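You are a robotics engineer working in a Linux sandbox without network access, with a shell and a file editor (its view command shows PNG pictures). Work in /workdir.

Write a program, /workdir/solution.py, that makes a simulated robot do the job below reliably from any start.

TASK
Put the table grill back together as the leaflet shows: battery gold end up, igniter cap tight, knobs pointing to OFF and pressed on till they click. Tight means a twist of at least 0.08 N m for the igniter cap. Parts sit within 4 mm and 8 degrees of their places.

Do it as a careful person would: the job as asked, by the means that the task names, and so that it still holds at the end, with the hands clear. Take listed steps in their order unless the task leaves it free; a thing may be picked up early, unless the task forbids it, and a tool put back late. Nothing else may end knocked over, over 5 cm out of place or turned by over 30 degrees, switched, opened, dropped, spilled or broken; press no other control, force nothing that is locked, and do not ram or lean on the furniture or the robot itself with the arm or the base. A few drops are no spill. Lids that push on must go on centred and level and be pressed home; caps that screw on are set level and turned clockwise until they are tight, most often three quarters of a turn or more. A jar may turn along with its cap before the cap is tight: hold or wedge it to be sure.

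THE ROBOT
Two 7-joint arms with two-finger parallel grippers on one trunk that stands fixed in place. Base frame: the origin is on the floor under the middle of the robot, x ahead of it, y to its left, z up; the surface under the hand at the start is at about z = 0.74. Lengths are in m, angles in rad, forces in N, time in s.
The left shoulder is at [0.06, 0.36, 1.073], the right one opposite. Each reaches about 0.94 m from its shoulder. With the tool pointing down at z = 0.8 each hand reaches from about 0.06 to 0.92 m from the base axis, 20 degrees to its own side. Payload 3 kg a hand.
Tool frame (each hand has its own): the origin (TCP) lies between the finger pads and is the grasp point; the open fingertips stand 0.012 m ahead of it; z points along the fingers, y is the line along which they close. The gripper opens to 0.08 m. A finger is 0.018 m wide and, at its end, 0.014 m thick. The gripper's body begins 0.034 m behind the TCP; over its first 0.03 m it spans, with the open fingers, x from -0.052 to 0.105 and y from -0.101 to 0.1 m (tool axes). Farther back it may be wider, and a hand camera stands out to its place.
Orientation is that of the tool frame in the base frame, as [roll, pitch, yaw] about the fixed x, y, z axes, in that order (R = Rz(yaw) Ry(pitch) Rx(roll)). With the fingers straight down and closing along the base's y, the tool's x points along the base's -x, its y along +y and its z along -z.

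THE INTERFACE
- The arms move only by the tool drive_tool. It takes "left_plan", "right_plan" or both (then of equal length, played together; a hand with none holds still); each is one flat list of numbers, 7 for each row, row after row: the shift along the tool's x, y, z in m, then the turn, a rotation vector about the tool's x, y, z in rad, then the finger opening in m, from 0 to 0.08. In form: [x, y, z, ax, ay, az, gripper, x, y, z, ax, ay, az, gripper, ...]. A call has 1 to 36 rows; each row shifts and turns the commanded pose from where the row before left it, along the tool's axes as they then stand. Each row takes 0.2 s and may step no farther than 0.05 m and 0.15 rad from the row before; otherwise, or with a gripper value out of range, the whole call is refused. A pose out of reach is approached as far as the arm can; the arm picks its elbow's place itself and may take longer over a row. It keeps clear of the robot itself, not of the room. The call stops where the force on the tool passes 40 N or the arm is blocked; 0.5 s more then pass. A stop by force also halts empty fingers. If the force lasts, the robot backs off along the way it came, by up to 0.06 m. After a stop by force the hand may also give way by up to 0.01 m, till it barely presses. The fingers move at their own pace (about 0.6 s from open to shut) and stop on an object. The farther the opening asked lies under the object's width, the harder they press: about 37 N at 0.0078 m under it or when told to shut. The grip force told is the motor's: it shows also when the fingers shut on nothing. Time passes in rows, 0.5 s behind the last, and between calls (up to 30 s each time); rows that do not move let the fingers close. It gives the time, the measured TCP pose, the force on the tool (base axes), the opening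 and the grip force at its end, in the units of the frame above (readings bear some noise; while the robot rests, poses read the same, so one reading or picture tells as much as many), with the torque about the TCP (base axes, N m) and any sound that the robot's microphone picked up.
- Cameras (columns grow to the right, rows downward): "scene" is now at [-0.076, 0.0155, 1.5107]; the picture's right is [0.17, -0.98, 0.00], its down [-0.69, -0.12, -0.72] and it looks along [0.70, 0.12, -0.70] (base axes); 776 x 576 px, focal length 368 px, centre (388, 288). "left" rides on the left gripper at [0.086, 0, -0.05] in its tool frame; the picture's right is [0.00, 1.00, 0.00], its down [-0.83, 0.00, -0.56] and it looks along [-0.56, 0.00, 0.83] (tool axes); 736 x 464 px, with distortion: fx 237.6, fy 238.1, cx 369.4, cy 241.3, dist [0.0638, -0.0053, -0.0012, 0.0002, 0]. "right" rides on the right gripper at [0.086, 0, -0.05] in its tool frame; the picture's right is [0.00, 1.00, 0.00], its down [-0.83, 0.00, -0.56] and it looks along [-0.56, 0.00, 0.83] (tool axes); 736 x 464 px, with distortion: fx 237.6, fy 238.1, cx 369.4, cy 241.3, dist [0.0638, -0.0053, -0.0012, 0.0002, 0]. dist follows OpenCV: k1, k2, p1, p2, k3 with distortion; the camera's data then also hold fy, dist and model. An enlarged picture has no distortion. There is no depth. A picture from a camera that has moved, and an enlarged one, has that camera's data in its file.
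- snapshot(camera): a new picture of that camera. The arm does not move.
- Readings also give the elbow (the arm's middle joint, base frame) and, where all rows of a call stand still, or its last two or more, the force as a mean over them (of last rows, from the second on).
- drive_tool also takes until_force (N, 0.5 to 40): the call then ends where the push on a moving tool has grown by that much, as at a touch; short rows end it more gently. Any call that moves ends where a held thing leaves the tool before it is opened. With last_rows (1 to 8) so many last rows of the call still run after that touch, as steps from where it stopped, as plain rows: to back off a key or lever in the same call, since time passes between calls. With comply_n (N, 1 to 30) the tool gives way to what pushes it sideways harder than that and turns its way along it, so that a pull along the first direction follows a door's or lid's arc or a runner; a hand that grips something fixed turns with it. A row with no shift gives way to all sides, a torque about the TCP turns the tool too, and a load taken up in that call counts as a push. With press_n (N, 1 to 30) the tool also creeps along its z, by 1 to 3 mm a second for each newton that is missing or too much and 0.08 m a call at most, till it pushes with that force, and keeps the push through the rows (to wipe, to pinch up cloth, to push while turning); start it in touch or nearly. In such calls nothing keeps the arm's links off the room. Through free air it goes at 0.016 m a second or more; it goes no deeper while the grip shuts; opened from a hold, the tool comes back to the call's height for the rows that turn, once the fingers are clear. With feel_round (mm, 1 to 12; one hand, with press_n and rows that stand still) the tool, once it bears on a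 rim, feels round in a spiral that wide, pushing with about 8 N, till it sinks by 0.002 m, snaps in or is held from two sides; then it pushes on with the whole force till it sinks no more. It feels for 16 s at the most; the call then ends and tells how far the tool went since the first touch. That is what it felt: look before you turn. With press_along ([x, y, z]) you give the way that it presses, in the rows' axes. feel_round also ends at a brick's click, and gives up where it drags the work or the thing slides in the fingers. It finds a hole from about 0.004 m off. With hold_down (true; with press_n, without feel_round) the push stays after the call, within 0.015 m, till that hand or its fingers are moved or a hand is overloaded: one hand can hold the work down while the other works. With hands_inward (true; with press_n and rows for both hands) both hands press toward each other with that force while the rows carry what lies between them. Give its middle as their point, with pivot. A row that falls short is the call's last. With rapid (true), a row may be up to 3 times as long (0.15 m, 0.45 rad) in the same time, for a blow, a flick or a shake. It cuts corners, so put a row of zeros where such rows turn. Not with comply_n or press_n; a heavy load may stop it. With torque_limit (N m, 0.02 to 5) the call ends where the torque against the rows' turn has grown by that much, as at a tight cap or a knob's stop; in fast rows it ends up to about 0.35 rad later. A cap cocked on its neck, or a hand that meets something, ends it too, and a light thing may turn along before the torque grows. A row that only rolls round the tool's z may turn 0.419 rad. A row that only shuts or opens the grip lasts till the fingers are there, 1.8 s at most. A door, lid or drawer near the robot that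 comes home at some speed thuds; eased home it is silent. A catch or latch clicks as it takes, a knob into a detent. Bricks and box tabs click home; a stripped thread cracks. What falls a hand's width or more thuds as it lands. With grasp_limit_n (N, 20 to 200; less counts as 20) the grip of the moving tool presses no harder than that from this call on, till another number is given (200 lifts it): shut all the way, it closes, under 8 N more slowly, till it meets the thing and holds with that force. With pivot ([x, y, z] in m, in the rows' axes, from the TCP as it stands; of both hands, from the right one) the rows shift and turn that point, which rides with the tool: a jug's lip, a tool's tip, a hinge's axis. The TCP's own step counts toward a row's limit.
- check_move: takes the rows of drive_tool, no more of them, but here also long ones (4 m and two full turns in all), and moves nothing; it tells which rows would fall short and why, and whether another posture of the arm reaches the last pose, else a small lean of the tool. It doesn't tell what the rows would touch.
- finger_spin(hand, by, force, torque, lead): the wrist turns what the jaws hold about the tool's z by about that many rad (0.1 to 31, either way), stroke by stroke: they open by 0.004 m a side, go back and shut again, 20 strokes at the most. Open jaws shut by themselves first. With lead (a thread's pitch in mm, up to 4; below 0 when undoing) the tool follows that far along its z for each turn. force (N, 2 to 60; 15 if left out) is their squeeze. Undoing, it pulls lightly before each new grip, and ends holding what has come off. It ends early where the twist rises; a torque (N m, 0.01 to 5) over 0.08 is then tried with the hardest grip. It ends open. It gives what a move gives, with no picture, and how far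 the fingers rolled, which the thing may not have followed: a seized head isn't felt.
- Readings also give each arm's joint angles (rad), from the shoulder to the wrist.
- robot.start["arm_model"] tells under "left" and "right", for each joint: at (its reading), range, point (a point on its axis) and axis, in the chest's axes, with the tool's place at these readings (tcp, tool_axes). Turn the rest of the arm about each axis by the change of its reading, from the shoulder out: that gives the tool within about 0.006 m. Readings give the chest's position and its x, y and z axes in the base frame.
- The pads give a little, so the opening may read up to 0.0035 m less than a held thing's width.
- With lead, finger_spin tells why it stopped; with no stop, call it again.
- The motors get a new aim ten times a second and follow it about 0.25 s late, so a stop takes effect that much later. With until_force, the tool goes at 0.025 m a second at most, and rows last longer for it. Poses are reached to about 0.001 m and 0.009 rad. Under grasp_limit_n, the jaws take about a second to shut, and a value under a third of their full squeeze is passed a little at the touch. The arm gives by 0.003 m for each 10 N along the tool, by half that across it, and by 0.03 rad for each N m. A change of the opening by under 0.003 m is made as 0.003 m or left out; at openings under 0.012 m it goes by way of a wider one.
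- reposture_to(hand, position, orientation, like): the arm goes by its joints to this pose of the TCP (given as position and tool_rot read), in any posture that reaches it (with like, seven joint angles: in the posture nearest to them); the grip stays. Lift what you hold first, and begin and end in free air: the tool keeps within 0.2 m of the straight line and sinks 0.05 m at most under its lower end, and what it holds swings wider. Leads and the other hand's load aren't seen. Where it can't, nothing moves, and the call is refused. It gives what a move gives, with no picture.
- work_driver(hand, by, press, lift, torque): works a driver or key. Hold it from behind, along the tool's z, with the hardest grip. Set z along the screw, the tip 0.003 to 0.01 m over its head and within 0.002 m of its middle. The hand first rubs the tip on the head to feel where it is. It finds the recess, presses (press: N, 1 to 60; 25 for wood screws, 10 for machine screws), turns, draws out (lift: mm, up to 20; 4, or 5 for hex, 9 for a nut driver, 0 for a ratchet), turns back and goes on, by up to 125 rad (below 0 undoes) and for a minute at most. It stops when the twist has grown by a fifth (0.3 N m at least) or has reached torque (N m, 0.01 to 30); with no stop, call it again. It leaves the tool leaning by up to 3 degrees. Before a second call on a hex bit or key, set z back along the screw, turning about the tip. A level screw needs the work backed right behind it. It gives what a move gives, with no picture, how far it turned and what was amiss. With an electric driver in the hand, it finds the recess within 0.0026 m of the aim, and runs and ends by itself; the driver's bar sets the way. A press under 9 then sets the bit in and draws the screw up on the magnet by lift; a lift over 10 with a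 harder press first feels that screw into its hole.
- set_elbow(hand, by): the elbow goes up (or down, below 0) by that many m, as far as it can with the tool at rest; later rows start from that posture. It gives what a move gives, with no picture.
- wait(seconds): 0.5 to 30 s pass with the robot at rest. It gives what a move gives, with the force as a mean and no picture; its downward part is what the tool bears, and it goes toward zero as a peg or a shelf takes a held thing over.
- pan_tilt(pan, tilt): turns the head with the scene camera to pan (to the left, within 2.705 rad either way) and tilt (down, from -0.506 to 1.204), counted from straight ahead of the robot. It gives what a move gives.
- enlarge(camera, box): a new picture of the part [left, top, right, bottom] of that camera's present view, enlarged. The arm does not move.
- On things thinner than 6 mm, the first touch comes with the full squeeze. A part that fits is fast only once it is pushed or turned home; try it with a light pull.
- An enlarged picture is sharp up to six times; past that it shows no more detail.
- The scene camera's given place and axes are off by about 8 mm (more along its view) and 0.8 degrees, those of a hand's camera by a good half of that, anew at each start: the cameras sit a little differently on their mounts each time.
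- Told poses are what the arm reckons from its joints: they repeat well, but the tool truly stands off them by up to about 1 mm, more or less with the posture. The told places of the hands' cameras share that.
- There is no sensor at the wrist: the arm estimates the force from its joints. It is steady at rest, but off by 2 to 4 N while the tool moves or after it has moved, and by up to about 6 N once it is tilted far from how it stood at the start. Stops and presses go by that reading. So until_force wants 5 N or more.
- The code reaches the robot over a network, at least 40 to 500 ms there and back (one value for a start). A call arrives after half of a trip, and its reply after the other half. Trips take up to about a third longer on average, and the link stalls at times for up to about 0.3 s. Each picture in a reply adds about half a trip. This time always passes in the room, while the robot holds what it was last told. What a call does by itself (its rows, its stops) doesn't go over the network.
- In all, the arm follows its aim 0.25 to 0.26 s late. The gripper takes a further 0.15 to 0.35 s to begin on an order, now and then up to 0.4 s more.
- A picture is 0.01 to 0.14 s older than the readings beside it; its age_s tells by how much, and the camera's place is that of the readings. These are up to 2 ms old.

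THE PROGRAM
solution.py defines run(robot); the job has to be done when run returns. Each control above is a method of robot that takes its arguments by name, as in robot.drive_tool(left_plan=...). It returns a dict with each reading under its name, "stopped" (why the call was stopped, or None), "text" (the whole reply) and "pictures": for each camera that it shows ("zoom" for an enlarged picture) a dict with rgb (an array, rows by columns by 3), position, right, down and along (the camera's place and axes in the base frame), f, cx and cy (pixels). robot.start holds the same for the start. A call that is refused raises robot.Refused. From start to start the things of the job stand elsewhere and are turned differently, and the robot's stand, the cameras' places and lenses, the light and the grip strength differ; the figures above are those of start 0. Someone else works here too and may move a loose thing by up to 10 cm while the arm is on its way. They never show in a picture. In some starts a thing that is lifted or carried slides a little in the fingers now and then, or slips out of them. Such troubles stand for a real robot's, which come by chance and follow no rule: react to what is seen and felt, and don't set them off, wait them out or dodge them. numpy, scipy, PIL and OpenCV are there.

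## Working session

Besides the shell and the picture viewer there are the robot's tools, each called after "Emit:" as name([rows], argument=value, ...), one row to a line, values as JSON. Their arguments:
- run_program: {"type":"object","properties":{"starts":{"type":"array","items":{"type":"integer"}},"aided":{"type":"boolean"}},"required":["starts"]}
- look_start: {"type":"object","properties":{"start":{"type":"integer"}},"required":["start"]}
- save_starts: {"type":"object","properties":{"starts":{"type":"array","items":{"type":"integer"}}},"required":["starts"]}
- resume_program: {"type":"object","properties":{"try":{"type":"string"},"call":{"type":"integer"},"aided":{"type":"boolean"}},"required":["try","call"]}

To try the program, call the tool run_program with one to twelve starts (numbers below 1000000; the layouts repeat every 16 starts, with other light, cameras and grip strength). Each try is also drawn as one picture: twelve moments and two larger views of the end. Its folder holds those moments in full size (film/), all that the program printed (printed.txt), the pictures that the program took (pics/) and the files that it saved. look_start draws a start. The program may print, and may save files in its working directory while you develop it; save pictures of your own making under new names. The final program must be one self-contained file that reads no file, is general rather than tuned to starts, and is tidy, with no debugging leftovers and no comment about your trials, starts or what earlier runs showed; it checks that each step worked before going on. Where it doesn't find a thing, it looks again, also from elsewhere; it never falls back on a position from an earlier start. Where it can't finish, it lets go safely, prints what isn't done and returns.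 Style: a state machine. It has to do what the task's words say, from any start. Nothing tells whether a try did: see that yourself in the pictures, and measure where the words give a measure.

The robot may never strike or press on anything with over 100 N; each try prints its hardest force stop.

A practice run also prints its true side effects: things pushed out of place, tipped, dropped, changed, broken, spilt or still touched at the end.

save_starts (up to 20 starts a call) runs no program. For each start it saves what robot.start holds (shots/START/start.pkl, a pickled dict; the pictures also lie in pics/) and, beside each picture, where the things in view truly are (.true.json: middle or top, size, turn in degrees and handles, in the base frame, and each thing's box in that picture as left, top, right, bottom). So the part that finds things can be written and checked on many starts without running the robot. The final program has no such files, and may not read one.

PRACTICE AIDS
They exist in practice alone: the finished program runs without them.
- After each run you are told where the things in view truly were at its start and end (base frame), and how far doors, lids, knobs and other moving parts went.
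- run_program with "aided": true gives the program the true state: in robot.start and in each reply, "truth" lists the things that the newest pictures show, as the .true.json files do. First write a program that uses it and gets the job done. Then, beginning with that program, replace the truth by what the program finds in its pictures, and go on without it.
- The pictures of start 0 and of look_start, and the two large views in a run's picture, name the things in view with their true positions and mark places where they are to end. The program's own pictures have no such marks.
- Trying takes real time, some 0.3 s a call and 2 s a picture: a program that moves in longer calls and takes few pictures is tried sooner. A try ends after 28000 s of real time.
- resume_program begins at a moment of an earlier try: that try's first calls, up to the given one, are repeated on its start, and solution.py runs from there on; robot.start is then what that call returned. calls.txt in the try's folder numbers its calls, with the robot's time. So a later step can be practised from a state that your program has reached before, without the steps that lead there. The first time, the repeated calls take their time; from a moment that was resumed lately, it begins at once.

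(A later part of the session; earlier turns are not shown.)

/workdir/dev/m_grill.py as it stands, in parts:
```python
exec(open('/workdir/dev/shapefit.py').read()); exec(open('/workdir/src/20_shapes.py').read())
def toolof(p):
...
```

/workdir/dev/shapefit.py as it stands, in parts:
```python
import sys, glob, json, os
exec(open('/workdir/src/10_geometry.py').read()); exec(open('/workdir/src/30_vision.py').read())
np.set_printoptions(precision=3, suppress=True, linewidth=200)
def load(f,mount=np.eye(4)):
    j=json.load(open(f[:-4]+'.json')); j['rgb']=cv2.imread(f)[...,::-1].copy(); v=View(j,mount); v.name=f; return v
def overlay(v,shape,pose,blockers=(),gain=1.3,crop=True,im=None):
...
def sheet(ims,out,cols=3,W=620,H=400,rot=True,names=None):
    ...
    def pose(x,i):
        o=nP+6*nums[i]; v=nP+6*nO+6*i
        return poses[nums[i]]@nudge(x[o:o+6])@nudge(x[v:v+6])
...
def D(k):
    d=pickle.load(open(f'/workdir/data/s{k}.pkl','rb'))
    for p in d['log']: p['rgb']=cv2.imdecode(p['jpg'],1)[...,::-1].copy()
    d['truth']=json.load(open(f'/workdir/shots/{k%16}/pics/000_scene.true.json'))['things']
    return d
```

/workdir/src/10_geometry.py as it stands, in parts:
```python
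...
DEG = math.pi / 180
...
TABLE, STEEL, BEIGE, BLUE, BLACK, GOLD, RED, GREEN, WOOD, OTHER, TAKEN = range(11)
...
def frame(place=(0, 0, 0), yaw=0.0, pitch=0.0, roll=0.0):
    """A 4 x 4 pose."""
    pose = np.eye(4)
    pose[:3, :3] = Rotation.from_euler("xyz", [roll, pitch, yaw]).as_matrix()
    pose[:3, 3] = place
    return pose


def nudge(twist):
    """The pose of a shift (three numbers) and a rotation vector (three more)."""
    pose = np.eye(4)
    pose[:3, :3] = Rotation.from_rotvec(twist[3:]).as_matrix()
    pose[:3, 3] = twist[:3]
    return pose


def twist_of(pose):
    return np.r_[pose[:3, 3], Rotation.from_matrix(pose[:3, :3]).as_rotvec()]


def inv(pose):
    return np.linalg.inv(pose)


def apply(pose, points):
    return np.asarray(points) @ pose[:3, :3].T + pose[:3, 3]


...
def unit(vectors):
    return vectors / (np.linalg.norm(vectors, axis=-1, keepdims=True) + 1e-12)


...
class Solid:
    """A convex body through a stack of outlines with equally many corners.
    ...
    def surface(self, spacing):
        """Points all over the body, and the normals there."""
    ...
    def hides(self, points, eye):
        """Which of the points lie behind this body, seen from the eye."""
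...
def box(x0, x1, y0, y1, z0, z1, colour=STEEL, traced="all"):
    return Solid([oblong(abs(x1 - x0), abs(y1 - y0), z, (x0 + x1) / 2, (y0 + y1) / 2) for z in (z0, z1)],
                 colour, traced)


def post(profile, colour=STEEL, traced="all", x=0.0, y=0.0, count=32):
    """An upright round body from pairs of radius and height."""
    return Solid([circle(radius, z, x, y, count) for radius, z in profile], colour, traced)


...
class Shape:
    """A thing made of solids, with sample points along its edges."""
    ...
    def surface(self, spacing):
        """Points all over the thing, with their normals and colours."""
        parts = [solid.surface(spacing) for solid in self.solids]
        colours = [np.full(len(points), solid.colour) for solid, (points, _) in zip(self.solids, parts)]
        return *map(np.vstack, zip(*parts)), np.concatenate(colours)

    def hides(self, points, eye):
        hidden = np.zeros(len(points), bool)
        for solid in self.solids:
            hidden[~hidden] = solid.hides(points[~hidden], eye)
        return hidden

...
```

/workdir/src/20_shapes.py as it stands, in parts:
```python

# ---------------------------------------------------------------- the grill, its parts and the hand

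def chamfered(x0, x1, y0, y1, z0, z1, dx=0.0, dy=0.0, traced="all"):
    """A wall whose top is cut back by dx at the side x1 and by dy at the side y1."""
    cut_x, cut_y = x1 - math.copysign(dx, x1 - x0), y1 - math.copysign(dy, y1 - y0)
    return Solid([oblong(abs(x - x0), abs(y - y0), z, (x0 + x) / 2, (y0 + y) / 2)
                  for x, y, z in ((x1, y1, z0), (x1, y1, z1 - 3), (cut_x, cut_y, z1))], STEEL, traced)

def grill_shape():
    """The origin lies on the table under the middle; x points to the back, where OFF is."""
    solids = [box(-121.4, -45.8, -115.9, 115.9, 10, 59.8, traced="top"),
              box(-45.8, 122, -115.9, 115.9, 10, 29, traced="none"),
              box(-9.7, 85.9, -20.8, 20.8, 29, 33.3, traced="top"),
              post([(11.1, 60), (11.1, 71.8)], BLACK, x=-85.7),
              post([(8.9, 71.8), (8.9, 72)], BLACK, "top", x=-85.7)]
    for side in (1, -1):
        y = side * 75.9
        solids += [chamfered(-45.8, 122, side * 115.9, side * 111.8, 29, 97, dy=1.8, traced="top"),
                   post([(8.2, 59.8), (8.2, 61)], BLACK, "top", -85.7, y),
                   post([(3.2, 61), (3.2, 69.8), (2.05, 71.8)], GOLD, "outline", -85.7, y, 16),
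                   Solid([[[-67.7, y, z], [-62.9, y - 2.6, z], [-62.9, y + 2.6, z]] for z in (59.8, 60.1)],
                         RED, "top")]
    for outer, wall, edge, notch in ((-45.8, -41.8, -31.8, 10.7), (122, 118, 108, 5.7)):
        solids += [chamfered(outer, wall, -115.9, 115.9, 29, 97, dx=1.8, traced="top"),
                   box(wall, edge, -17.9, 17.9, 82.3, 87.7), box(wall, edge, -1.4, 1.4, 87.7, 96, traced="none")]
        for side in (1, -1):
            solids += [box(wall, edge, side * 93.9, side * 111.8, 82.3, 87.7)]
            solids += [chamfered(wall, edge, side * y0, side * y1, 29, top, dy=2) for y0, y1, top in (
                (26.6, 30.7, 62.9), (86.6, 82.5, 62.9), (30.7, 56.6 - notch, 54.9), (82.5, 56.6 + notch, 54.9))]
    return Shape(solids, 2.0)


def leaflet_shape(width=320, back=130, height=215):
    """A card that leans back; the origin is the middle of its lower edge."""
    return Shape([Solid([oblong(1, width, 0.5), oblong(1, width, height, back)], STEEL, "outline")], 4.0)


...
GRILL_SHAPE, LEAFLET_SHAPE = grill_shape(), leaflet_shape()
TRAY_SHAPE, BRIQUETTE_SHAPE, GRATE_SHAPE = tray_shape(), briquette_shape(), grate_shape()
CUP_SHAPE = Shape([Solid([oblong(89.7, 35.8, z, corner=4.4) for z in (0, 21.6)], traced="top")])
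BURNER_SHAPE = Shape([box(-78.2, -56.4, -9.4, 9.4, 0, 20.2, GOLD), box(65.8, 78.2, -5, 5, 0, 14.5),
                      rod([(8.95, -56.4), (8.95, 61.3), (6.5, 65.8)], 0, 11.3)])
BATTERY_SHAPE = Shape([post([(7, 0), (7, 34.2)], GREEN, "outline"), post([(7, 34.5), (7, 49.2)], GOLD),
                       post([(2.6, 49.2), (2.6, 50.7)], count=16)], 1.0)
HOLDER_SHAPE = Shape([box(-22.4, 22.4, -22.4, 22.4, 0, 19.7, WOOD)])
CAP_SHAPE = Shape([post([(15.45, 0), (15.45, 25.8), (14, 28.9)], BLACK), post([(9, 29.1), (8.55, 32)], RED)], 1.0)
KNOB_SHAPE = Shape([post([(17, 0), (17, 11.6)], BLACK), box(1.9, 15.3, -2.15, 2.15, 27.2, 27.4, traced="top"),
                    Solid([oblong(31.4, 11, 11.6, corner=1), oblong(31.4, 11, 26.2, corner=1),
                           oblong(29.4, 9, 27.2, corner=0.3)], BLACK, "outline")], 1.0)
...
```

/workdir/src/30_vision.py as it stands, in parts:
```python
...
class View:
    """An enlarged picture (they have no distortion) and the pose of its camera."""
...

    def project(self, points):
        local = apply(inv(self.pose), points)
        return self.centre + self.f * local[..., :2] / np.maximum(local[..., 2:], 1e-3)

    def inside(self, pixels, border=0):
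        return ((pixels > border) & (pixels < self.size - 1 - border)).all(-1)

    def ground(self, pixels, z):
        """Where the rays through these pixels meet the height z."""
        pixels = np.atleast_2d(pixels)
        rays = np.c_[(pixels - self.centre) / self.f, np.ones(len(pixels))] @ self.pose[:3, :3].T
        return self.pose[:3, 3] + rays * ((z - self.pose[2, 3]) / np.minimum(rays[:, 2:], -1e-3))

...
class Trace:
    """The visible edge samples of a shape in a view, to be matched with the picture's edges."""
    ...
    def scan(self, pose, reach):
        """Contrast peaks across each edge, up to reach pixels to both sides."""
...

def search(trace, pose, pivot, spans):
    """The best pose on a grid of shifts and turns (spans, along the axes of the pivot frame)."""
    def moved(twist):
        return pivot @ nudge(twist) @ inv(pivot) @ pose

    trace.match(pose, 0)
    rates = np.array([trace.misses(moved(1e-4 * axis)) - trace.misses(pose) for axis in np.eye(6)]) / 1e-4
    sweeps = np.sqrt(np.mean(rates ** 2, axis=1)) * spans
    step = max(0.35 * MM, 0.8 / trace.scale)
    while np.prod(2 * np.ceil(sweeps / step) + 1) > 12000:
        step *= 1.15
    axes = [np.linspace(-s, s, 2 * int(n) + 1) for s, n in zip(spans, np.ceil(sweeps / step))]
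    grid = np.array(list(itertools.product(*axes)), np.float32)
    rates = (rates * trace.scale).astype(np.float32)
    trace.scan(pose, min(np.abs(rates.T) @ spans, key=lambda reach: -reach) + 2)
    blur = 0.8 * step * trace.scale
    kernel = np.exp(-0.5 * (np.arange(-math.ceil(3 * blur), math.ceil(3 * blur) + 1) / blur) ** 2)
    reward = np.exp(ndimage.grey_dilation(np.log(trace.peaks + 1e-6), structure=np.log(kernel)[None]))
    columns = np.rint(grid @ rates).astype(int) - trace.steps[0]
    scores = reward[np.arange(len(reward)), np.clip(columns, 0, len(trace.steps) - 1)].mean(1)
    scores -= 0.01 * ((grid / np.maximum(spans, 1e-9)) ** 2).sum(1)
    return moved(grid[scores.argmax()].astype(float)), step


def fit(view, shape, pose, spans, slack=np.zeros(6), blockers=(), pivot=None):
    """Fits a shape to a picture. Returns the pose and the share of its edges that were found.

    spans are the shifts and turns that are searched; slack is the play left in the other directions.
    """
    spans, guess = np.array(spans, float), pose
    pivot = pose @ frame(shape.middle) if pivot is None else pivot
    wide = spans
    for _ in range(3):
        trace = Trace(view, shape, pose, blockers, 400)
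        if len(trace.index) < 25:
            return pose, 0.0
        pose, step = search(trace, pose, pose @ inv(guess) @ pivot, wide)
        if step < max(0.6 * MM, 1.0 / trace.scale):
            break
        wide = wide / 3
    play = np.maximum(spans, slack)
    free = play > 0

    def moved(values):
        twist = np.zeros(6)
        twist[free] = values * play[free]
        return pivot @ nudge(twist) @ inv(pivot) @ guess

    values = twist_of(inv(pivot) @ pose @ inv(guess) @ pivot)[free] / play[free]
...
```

```bash
cd /workdir; export OMP_NUM_THREADS=1; python3 - <<'E'
s=open('src/20_shapes.py').read()
a=s.index('def grill_shape'); b=s.index('def leaflet_shape')
s=s[:a]+'''def grill_shape():
    """The origin lies on the table under the middle; x points to the back, where OFF is."""
    solids = [box(-121.5, -46, -115.2, 115.2, 10, 59.6, traced="top"),
              box(-46, 122, -115.9, 115.9, 10, 28, traced="none"),
              box(-11, 87, -21.3, 21.3, 28, 31.9, traced="top"),
              post([(11, 59.8), (11, 71.8)], BLACK, x=PANEL_X),
              post([(9.1, 71.8), (9.1, 72)], BLACK, "top", x=PANEL_X)]
    for side in (1, -1):
        y = side * STEM_Y
        solids += [chamfered(-46, 122, side * 115.9, side * 111.9, 28, 97, dy=1.7, traced="top"),
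                   post([(8, 59.6), (8, 61)], BLACK, "top", PANEL_X, y),
                   post([(3.1, 61), (3.1, 69.6), (2.05, 71.6)], GOLD, "outline", PANEL_X, y, 16),
                   Solid([[[-68.5, y, z], [-63, y - 2.6, z], [-63, y + 2.6, z]] for z in (59.6, 59.9)], RED, "top")]
    for outer, wall, edge, notch in ((-46, -42, -31.9, 10.75), (122, 118, 107.9, 5.85)):
        solids += [chamfered(outer, wall, -115.9, 115.9, 28, 97, dx=1.7, traced="top"),
                   box(wall, edge, -17.9, 17.9, 82.1, 87.5), box(wall, edge, -1.4, 1.4, 87.5, 96, traced="none")]
        for side in (1, -1):
            solids += [box(wall, edge, side * 93.9, side * 111.9, 82.1, 87.5)]
            solids += [chamfered(wall, edge, side * y0, side * y1, 28, top, dy=2) for y0, y1, top in (
                (26.7, 30.6, 62.5), (86.6, 82.6, 62.5), (30.6, BAY_Y - notch, 54.6), (82.6, BAY_Y + notch, 54.6))]
    return Shape(solids, 2.0)


'''+s[b:]
s=s.replace('''and the hand

def chamfered''','''and the hand

PANEL_X, STEM_Y, BAY_X, BAY_Y = -85.8, 76.0, 38.0, 56.6


def chamfered''')
open('src/20_shapes.py','w').write(s)
E
cat >> dev/shapefit.py <<'E'
def toolof(p):
    T=np.eye(4); T[:3,3]=p['tool'][0]; T[:3,:3]=p['tool'][1]; return T
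E
cat > dev/t_col.py <<'E'
exec(open('/workdir/dev/shapefit.py').read()); exec(open('/workdir/src/20_shapes.py').read())
SH={'table grill':GRILL_SHAPE,'grease cup':CUP_SHAPE,'burner tube':BURNER_SHAPE,'briquette tray':TRAY_SHAPE,'cooking grate':GRATE_SHAPE,'ceramic briquette':BRIQUETTE_SHAPE}
stats={}; wides=[]; SM={}
for k in range(8):
    d=D(k); things=[(t['name'],SH[t['name']],frame(t['centre'][:2]+[.74],(t['yaw']+90)*DEG)) for t in d['truth']]; G=things[0][2]
    if k==0: things+=[('knob',KNOB_SHAPE,frame([.6454,-.2043,.74],47.5*DEG)),('cap',CAP_SHAPE,frame([.6693,-.2859,.74])),('battery',BATTERY_SHAPE,frame([.760,-.289,.744])),('holder',HOLDER_SHAPE,frame([.760,-.289,.74]))]
    tiles=[p for p in d['log'] if p['tag']=='tile']; v=min((View(p) for p in tiles),key=lambda v:abs(v.project(G[:3,3])[0]-388))
    a,s=fit(v,GRILL_SHAPE,G,[.04,.03,0,0,0,.05],[0,0,.01,.02,.02,0]); a,s=fit(v,GRILL_SHAPE,a,[.008,.003,.008,0,0,.01],[0,0,.01,.02,.02,0]); M=inv(v.told)@G@inv(a)@v.pose; SM[k]=M
    wides.append((View(d['log'][0],M),G)); tc=[]
    for p in tiles:
        v=View(p,M); c=cv2.GaussianBlur(v.rgb.astype(np.float32),(0,0),1)+12; l=np.log(c); m=(abs(l[...,0]-l[...,1]-.5)<.2)&(abs(l[...,1]-l[...,2]-.12)<.2); t=np.median(l[m],0); tc.append(np.exp(t).round()); l=l-t
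        F=np.dstack([l[...,0]-l[...,1],l[...,1]-l[...,2],l[...,1]])
        P=np.c_[np.random.uniform(.57,1.05,2000),np.random.uniform(-.4,.6,2000),np.full(2000,.74)]; px=v.project(P); px=px[v.inside(px)].astype(int); px=px[m[px[:,1],px[:,0]]]; stats.setdefault(('table',0),[]).append(F[px[:,1],px[:,0]])
        for n,sh,T in things:
            if not v.inside(v.project(T[:3,3]),40): continue
            T,q=fit(v,sh,T,[.006,.006,0,0,0,.03])
            pts,nr,col=sh.surface(.002 if n!='table grill' else .006); eye=apply(inv(T),v.pose[:3,3]); ok=(unit(eye-pts)*nr).sum(1)>.3; ok[ok]=~sh.hides(pts[ok],eye); px=v.project(apply(T,pts)); ok&=v.inside(px); px=np.rint(px).astype(int)
            for cc in set(col[ok]): stats.setdefault((n,cc),[]).append(F[px[ok&(col==cc),1],px[ok&(col==cc),0]])
    print(k,round(s,2),np.round(twist_of(M)*1000,1),tc[0],tc[2])
for k,v in stats.items():
    v=np.vstack(v); print(f'{k[0]:18s}',k[1],*[np.percentile(v[:,i],[10,30,50,70,90]).round(2) for i in range(3)])
pickle.dump(SM,open('data/smounts.pkl','wb'))
v,G=wides[2]; cv2.imwrite('pics/t.png',cv2.resize(v.rgb[140:380,380:620,::-1],None,fx=3,fy=3,interpolation=cv2.INTER_CUBIC))
E
python3 dev/t_col.py
```

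```text
0 0.52 [  2.7 -14.3  24.7   3.4  -2.4   3.2] [144.  90.  76.] [143.  89.  75.]
1 0.87 [ -7.2 -13.6   9.6  -1.5  -8.1   0.8] [173. 109.  92.] [157.  98.  83.]
2 0.92 [-5.3  7.6  2.1  2.4  7.5  0.5] [172. 113.  99.] [172. 114. 100.]
3 0.66 [ 1.8 21.4 -7.  12.7  7.7 -1.7] [183. 117.  97.] [159. 101.  84.]
4 0.57 [-1.6  4.  -3.7  1.1 13.3  7.8] [168. 107.  96.] [167. 106.  94.]
5 0.64 [-3.2  3.8 -4.3 -0.9  2.1 -6.3] [179. 107.  89.] [168. 101.  83.]
6 0.88 [-2.5 -9.5  0.3 -9.9 -5.2 -4.5] [166. 110.  93.] [170. 112.  95.]
7 0.62 [ 13.7  11.8 -10.8   2.4  -1.3  -7.6] [146.  98.  86.] [135.  92.  79.]
table              0 [-0.05 -0.02 -0.    0.01  0.03] [-0.02 -0.01  0.    0.01  0.03] [-0.27 -0.07 -0.    0.05  0.13]
grease cup         1 [-0.48 -0.46 -0.44 -0.26 -0.01] [-0.22 -0.17 -0.15 -0.1   0.  ] [-0.18  0.05  0.27  0.52  0.75]
ceramic briquette  2 [-0.41 -0.39 -0.37 -0.33 -0.26] [-0.04 -0.02 -0.01 -0.    0.02] [0.06 0.5  0.76 0.81 0.86]
ceramic briquette  4 [-0.43 -0.41 -0.4  -0.39 -0.38] [-0.06 -0.04 -0.03 -0.02 -0.01] [0.21 0.42 0.57 0.71 0.82]
knob               1 [-0.49 -0.48 -0.47 -0.46 -0.43] [-0.22 -0.21 -0.2  -0.17 -0.15] [-0.52 -0.27 -0.26 -0.25 -0.18]
knob               4 [-0.46 -0.3  -0.06 -0.03 -0.01] [-0.17 -0.12 -0.02 -0.01  0.01] [-1.11 -0.89 -0.27 -0.1   0.  ]
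cap                4 [-0.2  -0.02  0.01  0.02  0.03] [-0.13 -0.05  0.    0.01  0.02] [-1.07 -0.51 -0.15 -0.03  0.03]
cap                6 [-0.4  -0.06 -0.02 -0.01 -0.01] [-0.18 -0.03 -0.01  0.    0.01] [-0.52 -0.33 -0.16 -0.09 -0.  ]
battery            1 [-0.01 -0.   -0.    0.    0.01] [-0.01 -0.   -0.    0.    0.01] [-0.07 -0.06 -0.05 -0.04 -0.01]
battery            5 [-0.21 -0.12 -0.01  0.    0.01] [-0.    0.01  0.02  0.14  0.19] [-0.12 -0.07 -0.03  0.16  0.3 ]
battery            7 [-0.21 -0.19 -0.17 -0.16 -0.11] [0.16 0.17 0.18 0.21 0.28] [-0.27  0.04  0.16  0.22  0.3 ]
holder             8 [-0.31 -0.19 -0.15 -0.08 -0.  ] [0.   0.16 0.19 0.23 0.28] [-0.41 -0.24 -0.05  0.15  0.3 ]
table grill        1 [-0.45 -0.43 -0.41 -0.4  -0.36] [-0.14 -0.12 -0.1  -0.07 -0.04] [-0.07  0.3   0.46  0.66  0.87]
table grill        4 [-0.47 -0.45 -0.45 -0.44 -0.42] [-0.2  -0.17 -0.15 -0.13 -0.11] [-0.75 -0.45 -0.25  0.24  0.83]
table grill        5 [-0.43 -0.35 -0.28 -0.23 -0.21] [-0.11  0.04  0.35  0.58  0.75] [-0.45 -0.1   0.07  0.22  0.64]
table grill        6 [-0.43 -0.42 -0.41 -0.34 -0.23] [-0.13 -0.12 -0.11 -0.1  -0.07] [0.5  0.65 0.77 0.83 0.87]
briquette tray     3 [-0.66 -0.62 -0.59 -0.39 -0.06] [-0.4  -0.37 -0.34 -0.31 -0.06] [-0.9  -0.61 -0.29 -0.14 -0.02]
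cooking grate      1 [-0.46 -0.43 -0.39 -0.33 -0.05] [-0.19 -0.15 -0.13 -0.11 -0.02] [-0.39  0.1   0.32  0.5   0.66]
burner tube        1 [-0.47 -0.44 -0.4  -0.25 -0.05] [-0.21 -0.16 -0.13 -0.08 -0.01] [-0.3   0.03  0.28  0.46  0.65]
burner tube        5 [-0.25 -0.18  0.03  0.16  0.21] [0.07 0.57 0.7  0.79 0.97] [-0.64 -0.52 -0.37  0.12  0.46]
```

View /workdir/pics/t.png

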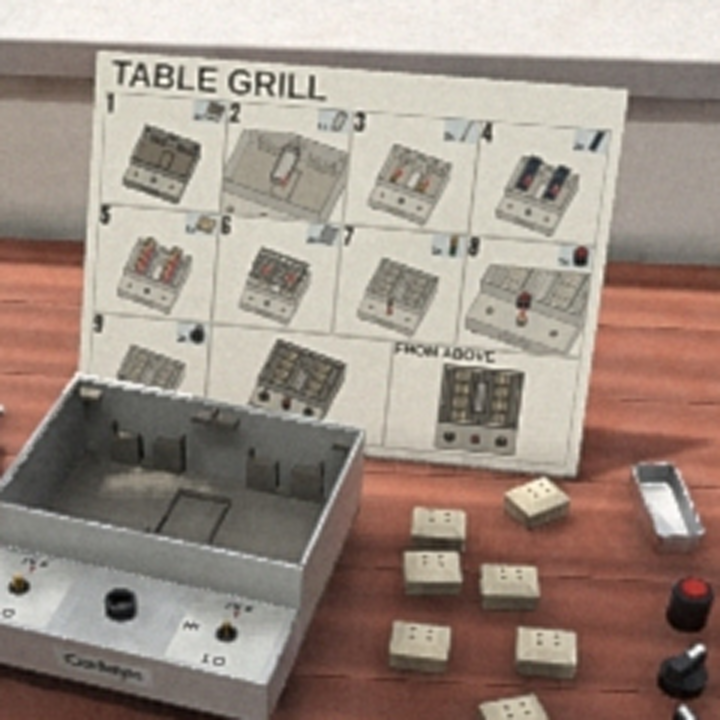

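```bash
cd /workdir; export OMP_NUM_THREADS=1; python3 - <<'E'
s=open('src/30_vision.py').read()
a=s.index('def search('); b=s.index('    play = np.maximum(spans, slack)')
s=s[:a]+'''def search(trace, pose, pivot, spans):
    """The best pose within some shifts and turns (spans, along the axes of the pivot frame), coarse to fine."""
    def moved(twist):
        return pivot @ nudge(twist) @ inv(pivot) @ pose

    view, free = trace.view, np.flatnonzero(spans)
    trace.scan(pose, 0)
    rates = np.array([view.project(apply(moved(1e-4 * axis), trace.points)) - trace.pixels
                      for axis in np.eye(6)[free]]) * spans[free, None, None] / 1e-4
    sweeps = np.sqrt(np.mean((rates * trace.normal).sum(2) ** 2, axis=1))
    step = finest = max(0.3 * MM * trace.scale, 0.8)
    while np.prod(2 * np.ceil(sweeps / step) + 1) > 12000:
        step *= 1.15
    counts = np.ceil(sweeps / step).astype(int)
    grid, cell = np.array(list(itertools.product(*[np.linspace(-1, 1, 2 * n + 1) for n in counts]))), 1 / counts
    sector = np.rint(np.arctan2(*trace.normal.T[::-1]) * 8 / math.pi).astype(int) % 8
    while True:
        u, v = (np.clip(trace.pixels[:, k] + grid @ rates[..., k] + 0.5, 0, view.size[k] - 1).astype(int)
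                for k in (0, 1))
        gaps = view.edge_gaps[sector, v, u] / (0.6 * step + 0.6 * finest)
        scores = np.exp(-0.5 * gaps ** 2).mean(1) - 0.01 * (grid ** 2).sum(1)
        grid = grid[np.argsort(-scores)[:40]]
        if step <= finest:
            return moved((grid[0] * spans[free]) @ np.eye(6)[free])
        step, cell = step / 2, cell / 2
        around = np.array(list(itertools.product((-1, 0, 1), repeat=len(free)))) * cell
        grid = np.unique((grid[:, None] + around).reshape(-1, len(free)).round(6), axis=0)


def fit(view, shape, pose, spans, slack=np.zeros(6), blockers=(), pivot=None):
    """Fits a shape to a picture. Returns the pose and the share of its edges that were found.

    spans are the shifts and turns that are searched; slack is the play left in the other directions.
    """
    spans, guess = np.array(spans, float), pose
    pivot = frame(apply(pose, shape.middle)) if pivot is None else pivot
    for part in (1, 0.2) if spans[3:].max() > 0.1 else (1,):
        trace = Trace(view, shape, pose, blockers, 300)
        if len(trace.index) < 25:
            return pose, 0.0
        pose = search(trace, pose, pose @ inv(guess) @ pivot, part * spans)
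'''+s[b:]
s=s.replace('''    def project(self, points):
''','''    @functools.cached_property
    def edge_gaps(self):
        """For each of eight directions, how far each pixel lies from an edge that faces that way."""
        dx, dy = (cv2.Sobel(self.tone, cv2.CV_32F, *order, scale=500) for order in ((1, 0), (0, 1)))
        strongest = (dx ** 2 + dy ** 2).argmax(2)[..., None]
        dx, dy = (np.take_along_axis(slope, strongest, 2)[..., 0] for slope in (dx, dy))
        edges = cv2.Canny(dx.astype(np.int16), dy.astype(np.int16), 50, 90, L2gradient=True) > 0
        sector = np.arctan2(dy, dx) * 8 / math.pi
        return np.array([cv2.distanceTransform(np.uint8(~edges | (np.abs((sector - k + 4) % 8 - 4) > 1.1)),
                                               cv2.DIST_L2, 3) for k in range(8)])

    def project(self, points):
''')
open('src/30_vision.py','w').write(s)
s=open('dev/t_col.py').read()
s=s.replace("[.006,.006,0,0,0,.03]","[.012,.012,0,0,0,.03]").replace("v,G=wides[2]; cv2","pickle.dump(stats,open('/tmp/stats.pkl','wb'))\nv,G=wides[2]\nfor u in [(98,50),(627,90),(578,476)]: print(unit(v.ground(np.array(u)/3+[380,140]-.33,.74)-v.pose[:3,3]),v.ground(np.array(u)/3+[380,140],.74),v.pose[:3,3])\n#")
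open('dev/t_col.py','w').write(s)
E
time python3 dev/t_col.py
```

```text
0 0.51 [  4.1 -20.7  14.1  -3.4  -4.6   4.1] [144.  90.  76.] [143.  89.  75.]
1 0.87 [ -7.2 -13.6   9.6  -1.5  -8.1   0.8] [173. 109.  92.] [157.  98.  83.]
2 0.92 [-5.3  7.6  2.1  2.4  7.5  0.5] [172. 113.  99.] [172. 114. 100.]
3 0.79 [ 0.3 27.8  1.6 18.   8.  -7.9] [183. 117.  97.] [159. 101.  84.]
4 0.64 [-4.6  6.6  4.8  4.7 17.4  0. ] [168. 107.  96.] [167. 106.  94.]
5 0.87 [ 4.9 -1.9  8.  -4.3 -3.8 -6.1] [179. 107.  89.] [168. 101.  83.]
6 0.88 [-2.5 -9.5  0.3 -9.9 -5.2 -4.5] [166. 110.  93.] [170. 112.  95.]
7 0.62 [ 13.7  11.7 -10.9   2.3  -1.3  -7.6] [146.  98.  86.] [135.  92.  79.]
table              0 [-0.05 -0.02 -0.    0.01  0.03] [-0.02 -0.01  0.    0.01  0.03] [-0.27 -0.07 -0.    0.06  0.13]
grease cup         1 [-0.47 -0.46 -0.43 -0.25 -0.01] [-0.21 -0.17 -0.14 -0.1   0.01] [-0.23  0.04  0.26  0.5   0.75]
ceramic briquette  2 [-0.41 -0.39 -0.37 -0.33 -0.26] [-0.04 -0.02 -0.01 -0.    0.02] [0.06 0.51 0.76 0.81 0.86]
ceramic briquette  4 [-0.43 -0.41 -0.4  -0.39 -0.38] [-0.06 -0.04 -0.03 -0.02 -0.01] [0.19 0.41 0.56 0.69 0.8 ]
knob               1 [-0.47 -0.47 -0.46 -0.45 -0.33] [-0.16 -0.15 -0.15 -0.14 -0.12] [0.22 0.5  0.67 0.88 1.01]
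knob               4 [-0.47 -0.41 -0.3  -0.16 -0.05] [-0.18 -0.15 -0.12 -0.09 -0.02] [-1.13 -1.03 -0.9  -0.47 -0.2 ]
cap                4 [-0.43 -0.24 -0.17 -0.1  -0.01] [-0.19 -0.13 -0.11 -0.08 -0.01] [-1.09 -1.   -0.75 -0.51 -0.32]
cap                6 [0.18 0.47 0.57 0.62 0.64] [-0.15 -0.1  -0.06 -0.05 -0.04] [-0.75 -0.44 -0.33 -0.31 -0.27]
battery            1 [-0.45 -0.41 -0.36 -0.33 -0.32] [-0.12  0.    0.14  0.21  0.35] [0.27 0.45 0.5  0.53 0.61]
battery            5 [-0.28 -0.19 -0.09  0.13  0.18] [0.27 0.46 0.64 0.87 1.11] [-0.38 -0.33 -0.2   0.27  0.46]
battery            7 [-0.87 -0.67 -0.32 -0.2  -0.16] [0.19 0.21 0.23 0.25 0.31] [-0.4  -0.26 -0.17  0.1   0.32]
holder             8 [-0.29 -0.2  -0.17 -0.12 -0.05] [0.13 0.18 0.2  0.24 0.28] [-0.42 -0.26  0.01  0.19  0.33]
table grill        1 [-0.45 -0.43 -0.41 -0.4  -0.36] [-0.14 -0.12 -0.1  -0.07 -0.04] [-0.07  0.29  0.46  0.67  0.86]
table grill        4 [-0.47 -0.46 -0.45 -0.44 -0.42] [-0.2  -0.17 -0.15 -0.13 -0.11] [-0.72 -0.43 -0.25  0.22  0.79]
table grill        5 [-0.39 -0.33 -0.27 -0.23 -0.21] [-0.06  0.1   0.41  0.6   0.74] [-0.46 -0.1   0.08  0.21  0.54]
table grill        6 [-0.43 -0.41 -0.38 -0.34 -0.26] [-0.13 -0.12 -0.11 -0.1  -0.07] [0.59 0.68 0.77 0.82 0.85]
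briquette tray     3 [-0.67 -0.62 -0.59 -0.52 -0.22] [-0.41 -0.37 -0.35 -0.32 -0.24] [-0.92 -0.7  -0.32 -0.15 -0.03]
cooking grate      1 [-0.46 -0.43 -0.4  -0.37 -0.19] [-0.2  -0.16 -0.13 -0.12 -0.07] [-0.17  0.22  0.37  0.53  0.68]
burner tube        1 [-0.47 -0.45 -0.42 -0.34 -0.12] [-0.21 -0.17 -0.14 -0.11 -0.03] [-0.21  0.17  0.34  0.5   0.67]
burner tube        5 [-0.25 -0.21  0.06  0.17  0.21] [0.27 0.64 0.71 0.82 0.97] [-0.64 -0.53 -0.4   0.24  0.47]
[[ 0.921  0.075 -0.383]] [[1.761 0.152 0.74 ]] [-0.077  0.004  1.505]
[[ 0.886 -0.246 -0.394]] [[ 1.64  -0.475  0.74 ]] [-0.077  0.004  1.505]
[[ 0.769 -0.227 -0.598]] [[ 0.906 -0.287  0.74 ]] [-0.077  0.004  1.505]
real	0m12.149s
user	0m11.584s
sys	0m0.581s
```

```bash
cd /workdir; export OMP_NUM_THREADS=1; cat > /tmp/a.py <<'E'
exec(open('/workdir/dev/shapefit.py').read()); exec(open('/workdir/src/20_shapes.py').read())
ims=[]
for k in (0,3,4,7):
    d=D(k); t=d['truth'][0]; G=frame(t['centre'][:2]+[.74],(t['yaw']+90)*DEG)
    tiles=[p for p in d['log'] if p['tag']=='tile']; v=min((View(p) for p in tiles),key=lambda v:abs(v.project(G[:3,3])[0]-388))
    tr=Trace(v,GRILL_SHAPE,G,(),300); b=search(tr,G,frame(apply(G,GRILL_SHAPE.middle)),np.array([.04,.03,0,0,0,.05]))
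    a,s=fit(v,GRILL_SHAPE,G,[.04,.03,0,0,0,.05],[0,0,.01,.02,.02,0]); print(k,(b-G)[:3,3]*1000,twist_of(inv(G)@a)*1000,s)
    ims.append(overlay(v,GRILL_SHAPE,a,gain=1.1))
    P=v.pose.copy(); P[:3,3]=apply(G,GRILL_SHAPE.middle)
    a,s=fit(v,GRILL_SHAPE,G,[.04,.04,.03,0,0,.05],[0,0,.01,.02,.02,0]); print('   ',twist_of(inv(G)@a)*1000,s)
sheet(ims,'pics/t.png',2,640,520,rot=False)
E
python3 /tmp/a.py
```

```text
0 [-24.706  -4.583   0.   ] [-22.042  -2.877  -2.159  -5.678  -3.257  -0.704] 0.5122222222222222
    [ -0.606  -3.507 -22.788  -5.462  11.214  -1.159] 0.8777777777777778
3 [10.    12.502  0.   ] [ 8.833 11.065  1.807  3.437  8.672  0.559] 0.64
    [  6.151  10.333   8.016  10.953 -10.631   1.837] 0.8477777777777777
4 [ 3.529 13.234  0.   ] [ 2.036 14.336 -0.827  6.764 -3.683  8.653] 0.5655555555555556
    [-12.736  12.3    14.829   9.557  -4.524  10.466] 0.8911111111111111
7 [12.941 12.918  0.   ] [14.525 12.124 -0.93   2.936  1.387 -6.115] 0.6255555555555555
    [ 2.956 12.344 12.054 12.784 -7.995 -7.134] 0.9033333333333333
```

View /workdir/pics/t.png

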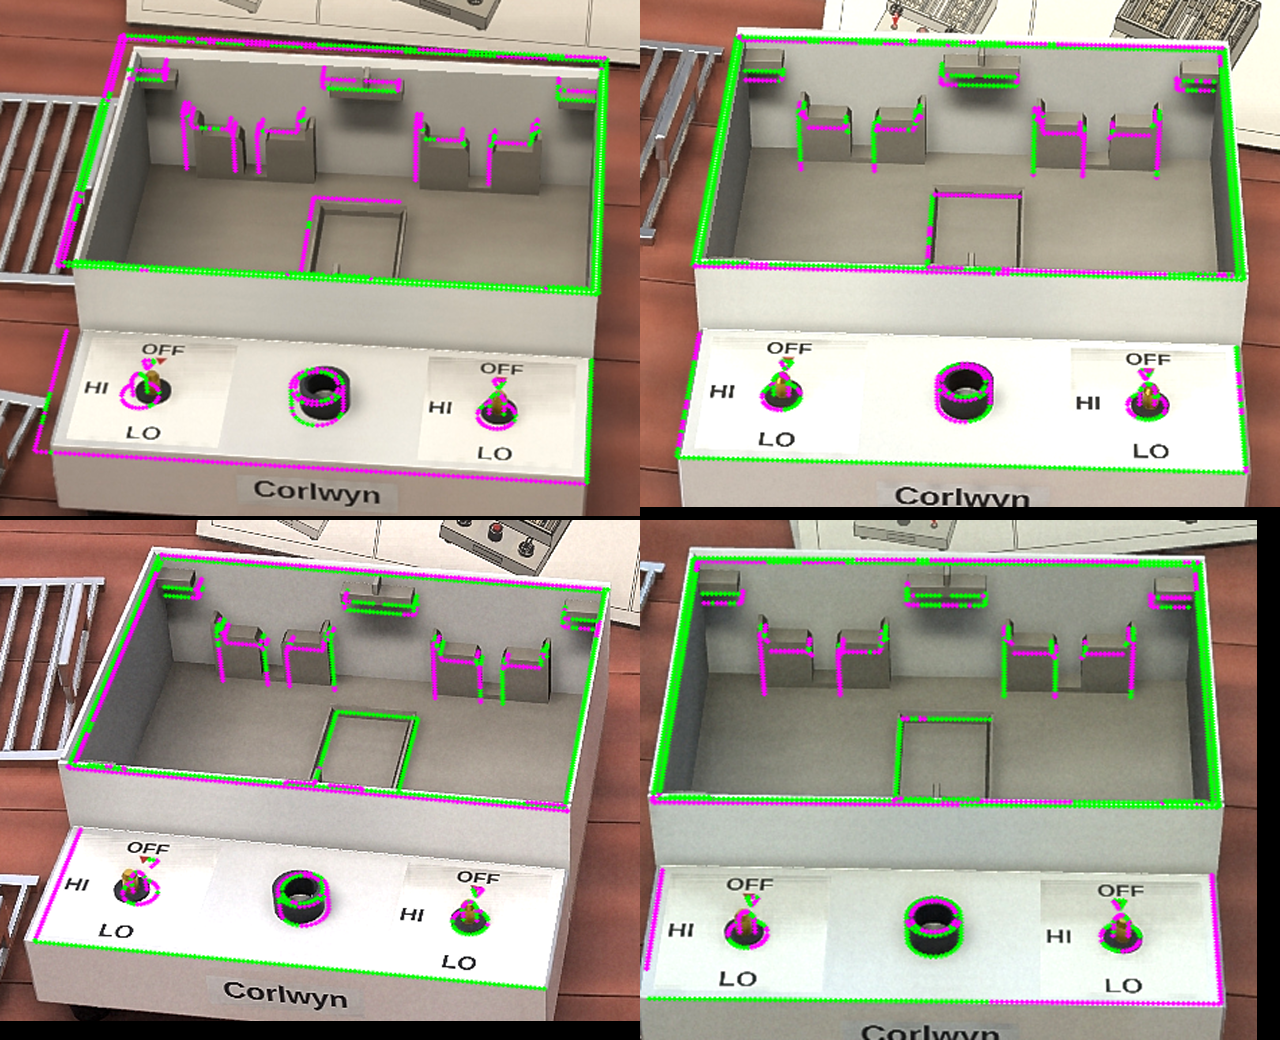

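```bash
cd /workdir; export OMP_NUM_THREADS=1; cat > /tmp/a.py <<'E'
exec(open('/workdir/dev/shapefit.py').read()); exec(open('/workdir/src/20_shapes.py').read())
MO=pickle.load(open('data/mounts.pkl','rb')); SM={}
for k in range(8):
    d=D(k); t=d['truth'][0]; G=frame(t['centre'][:2]+[.74],[4.6,-2.5,-18.55,8.35,-10.85,-1.9,.15,3.75][k]*DEG)
    tiles=[p for p in d['log'] if p['tag']=='tile']; v=min((View(p) for p in tiles),key=lambda v:abs(v.project(G[:3,3])[0]-388))
    a,s=fit(v,GRILL_SHAPE,G,[.04,.04,.035,0,0,.05],[0,0,0,.02,.02,0])
    for i in range(2): a,s2=fit(v,GRILL_SHAPE,a,[.01,.005,.01,0,0,.01],[0,0,0,.02,.02,0])
    SM[k]=M=inv(v.told)@G@inv(a)@v.pose; print(k,round(s,2),round(s2,2),twist_of(M)*1000)
pickle.dump(SM,open('data/smounts.pkl','wb'))
S=pickle.load(open('runs/007_start0/shots.pkl','rb')); w=View(D(0)['log'][0],SM[0])
cv2.imwrite('pics/t.png',np.hstack([cv2.resize(w.rgb[130:361,300:560,::-1],None,fx=2,fy=2,interpolation=cv2.INTER_CUBIC)[:461],S[30]['rgb'][:461,:,::-1]]))
E
python3 /tmp/a.py
```

```text
0 0.88 0.88 [ -4.803  -3.201 -14.948  11.796   1.01    7.288]
1 0.87 0.87 [ -0.075 -14.191  10.163  -1.523 -14.158  -5.448]
2 0.92 0.92 [ 1.348  7.26   2.497  2.438  1.814 -4.938]
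3 0.85 0.85 [  5.228  -2.188   1.016 -11.11    2.91  -11.211]
4 0.89 0.89 [ 0.656 -3.397 16.917 -5.774 11.939 -1.108]
5 0.87 0.87 [ 6.613 -1.547  8.285 -3.961 -5.29  -7.267]
6 0.88 0.88 [-0.28  -9.58   0.413 -9.928 -7.352 -5.913]
7 0.9 0.9 [  4.64    1.703   6.094  -7.997   7.065 -11.118]
```

View /workdir/pics/t.png

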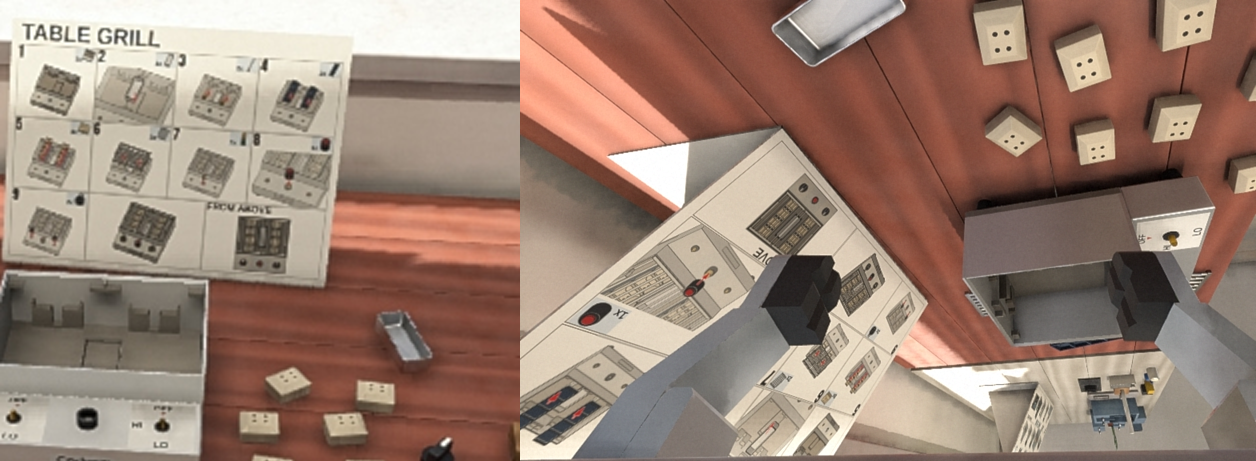

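```bash
cd /workdir; export OMP_NUM_THREADS=1; cat > /tmp/a.py <<'E'
exec(open('/workdir/dev/shapefit.py').read()); exec(open('/workdir/src/20_shapes.py').read())
MO=pickle.load(open('data/mounts.pkl','rb')); SM=pickle.load(open('data/smounts.pkl','rb'))
S=pickle.load(open('runs/007_start0/shots.pkl','rb')); w=View(D(0)['log'][0],SM[0]); h=View(S[30],np.load('dev/hr.npy')); w2=View(D(2)['log'][0],SM[2])
def res(x):
    W,b,H=x[:3]; T=frame([x[3],x[4],.74],x[5]); U=frame([x[6],x[7],.74],x[8])
    c=np.array([[b,W/2,H],[b,-W/2,H],[0,-W/2,.003],[0,W/2,.003]])
    r=[w.project(apply(T,c[:3]))-(np.array([(14,17),(352,37),(326,285)])/2+[300,130]-.25),h.project(apply(T,c[2:]))-np.array([(781-520,128),(928-520,302)]),
       h.project(apply(T,[c[2]+x[9]*(c[1]-c[2])]))-[(0,331)], w2.project(apply(U,c[:3]))-(np.array([(98,50),(627,90),(578,474)])/3+[380,140]-.33)]
    return np.concatenate([a.ravel() for a in r])
r=least_squares(res,[.4,.15,.25,.98,.1,0,.95,-.1,-.1,.7]); print(r.x,r.fun.round(1))
W,b,H=r.x[:3]; T=frame([r.x[3],r.x[4],.743],r.x[5])@frame(pitch=-math.atan2(H-.003,b))
w.pose=inv(T)@w.pose
for u in [(19,43),(345,65),(339,136),(331,208),(323,281),(5,260),(100,48),(181,54),(262,59),(86,264),(205,272)]: print(u,(w.ground(np.array(u)/2+[300,130]-.25,0)*1000).round())
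print(math.hypot(b,H-.003),math.degrees(math.atan2(b,H-.003)))
E
python3 /tmp/a.py
```

```text
[ 0.422  0.16   0.258  1.018  0.148  0.024  0.945 -0.076 -0.172  0.654] [-0.8  0.2  0.  -0.5 -1.2 -0.1  0.1 -0.8 -0.4 -0.2 -0.  -0.   0.4  0.6 -0.  -0.3 -0.4 -0. ]
(19, 43) [[271. 201.   0.]]
(345, 65) [[ 267. -206.    0.]]
(339, 136) [[ 183. -209.    0.]]
(331, 208) [[  96. -209.    0.]]
(323, 281) [[   5. -209.    0.]]
(5, 260) [[ -1. 205.   0.]]
(100, 48) [[271.  97.   0.]]
(181, 54) [[269.  -5.   0.]]
(262, 59) [[ 269. -105.    0.]]
(86, 264) [[ 2. 97.  0.]]
(205, 272) [[  4. -59.   0.]]
0.3012599105417158 32.05066483935169
```

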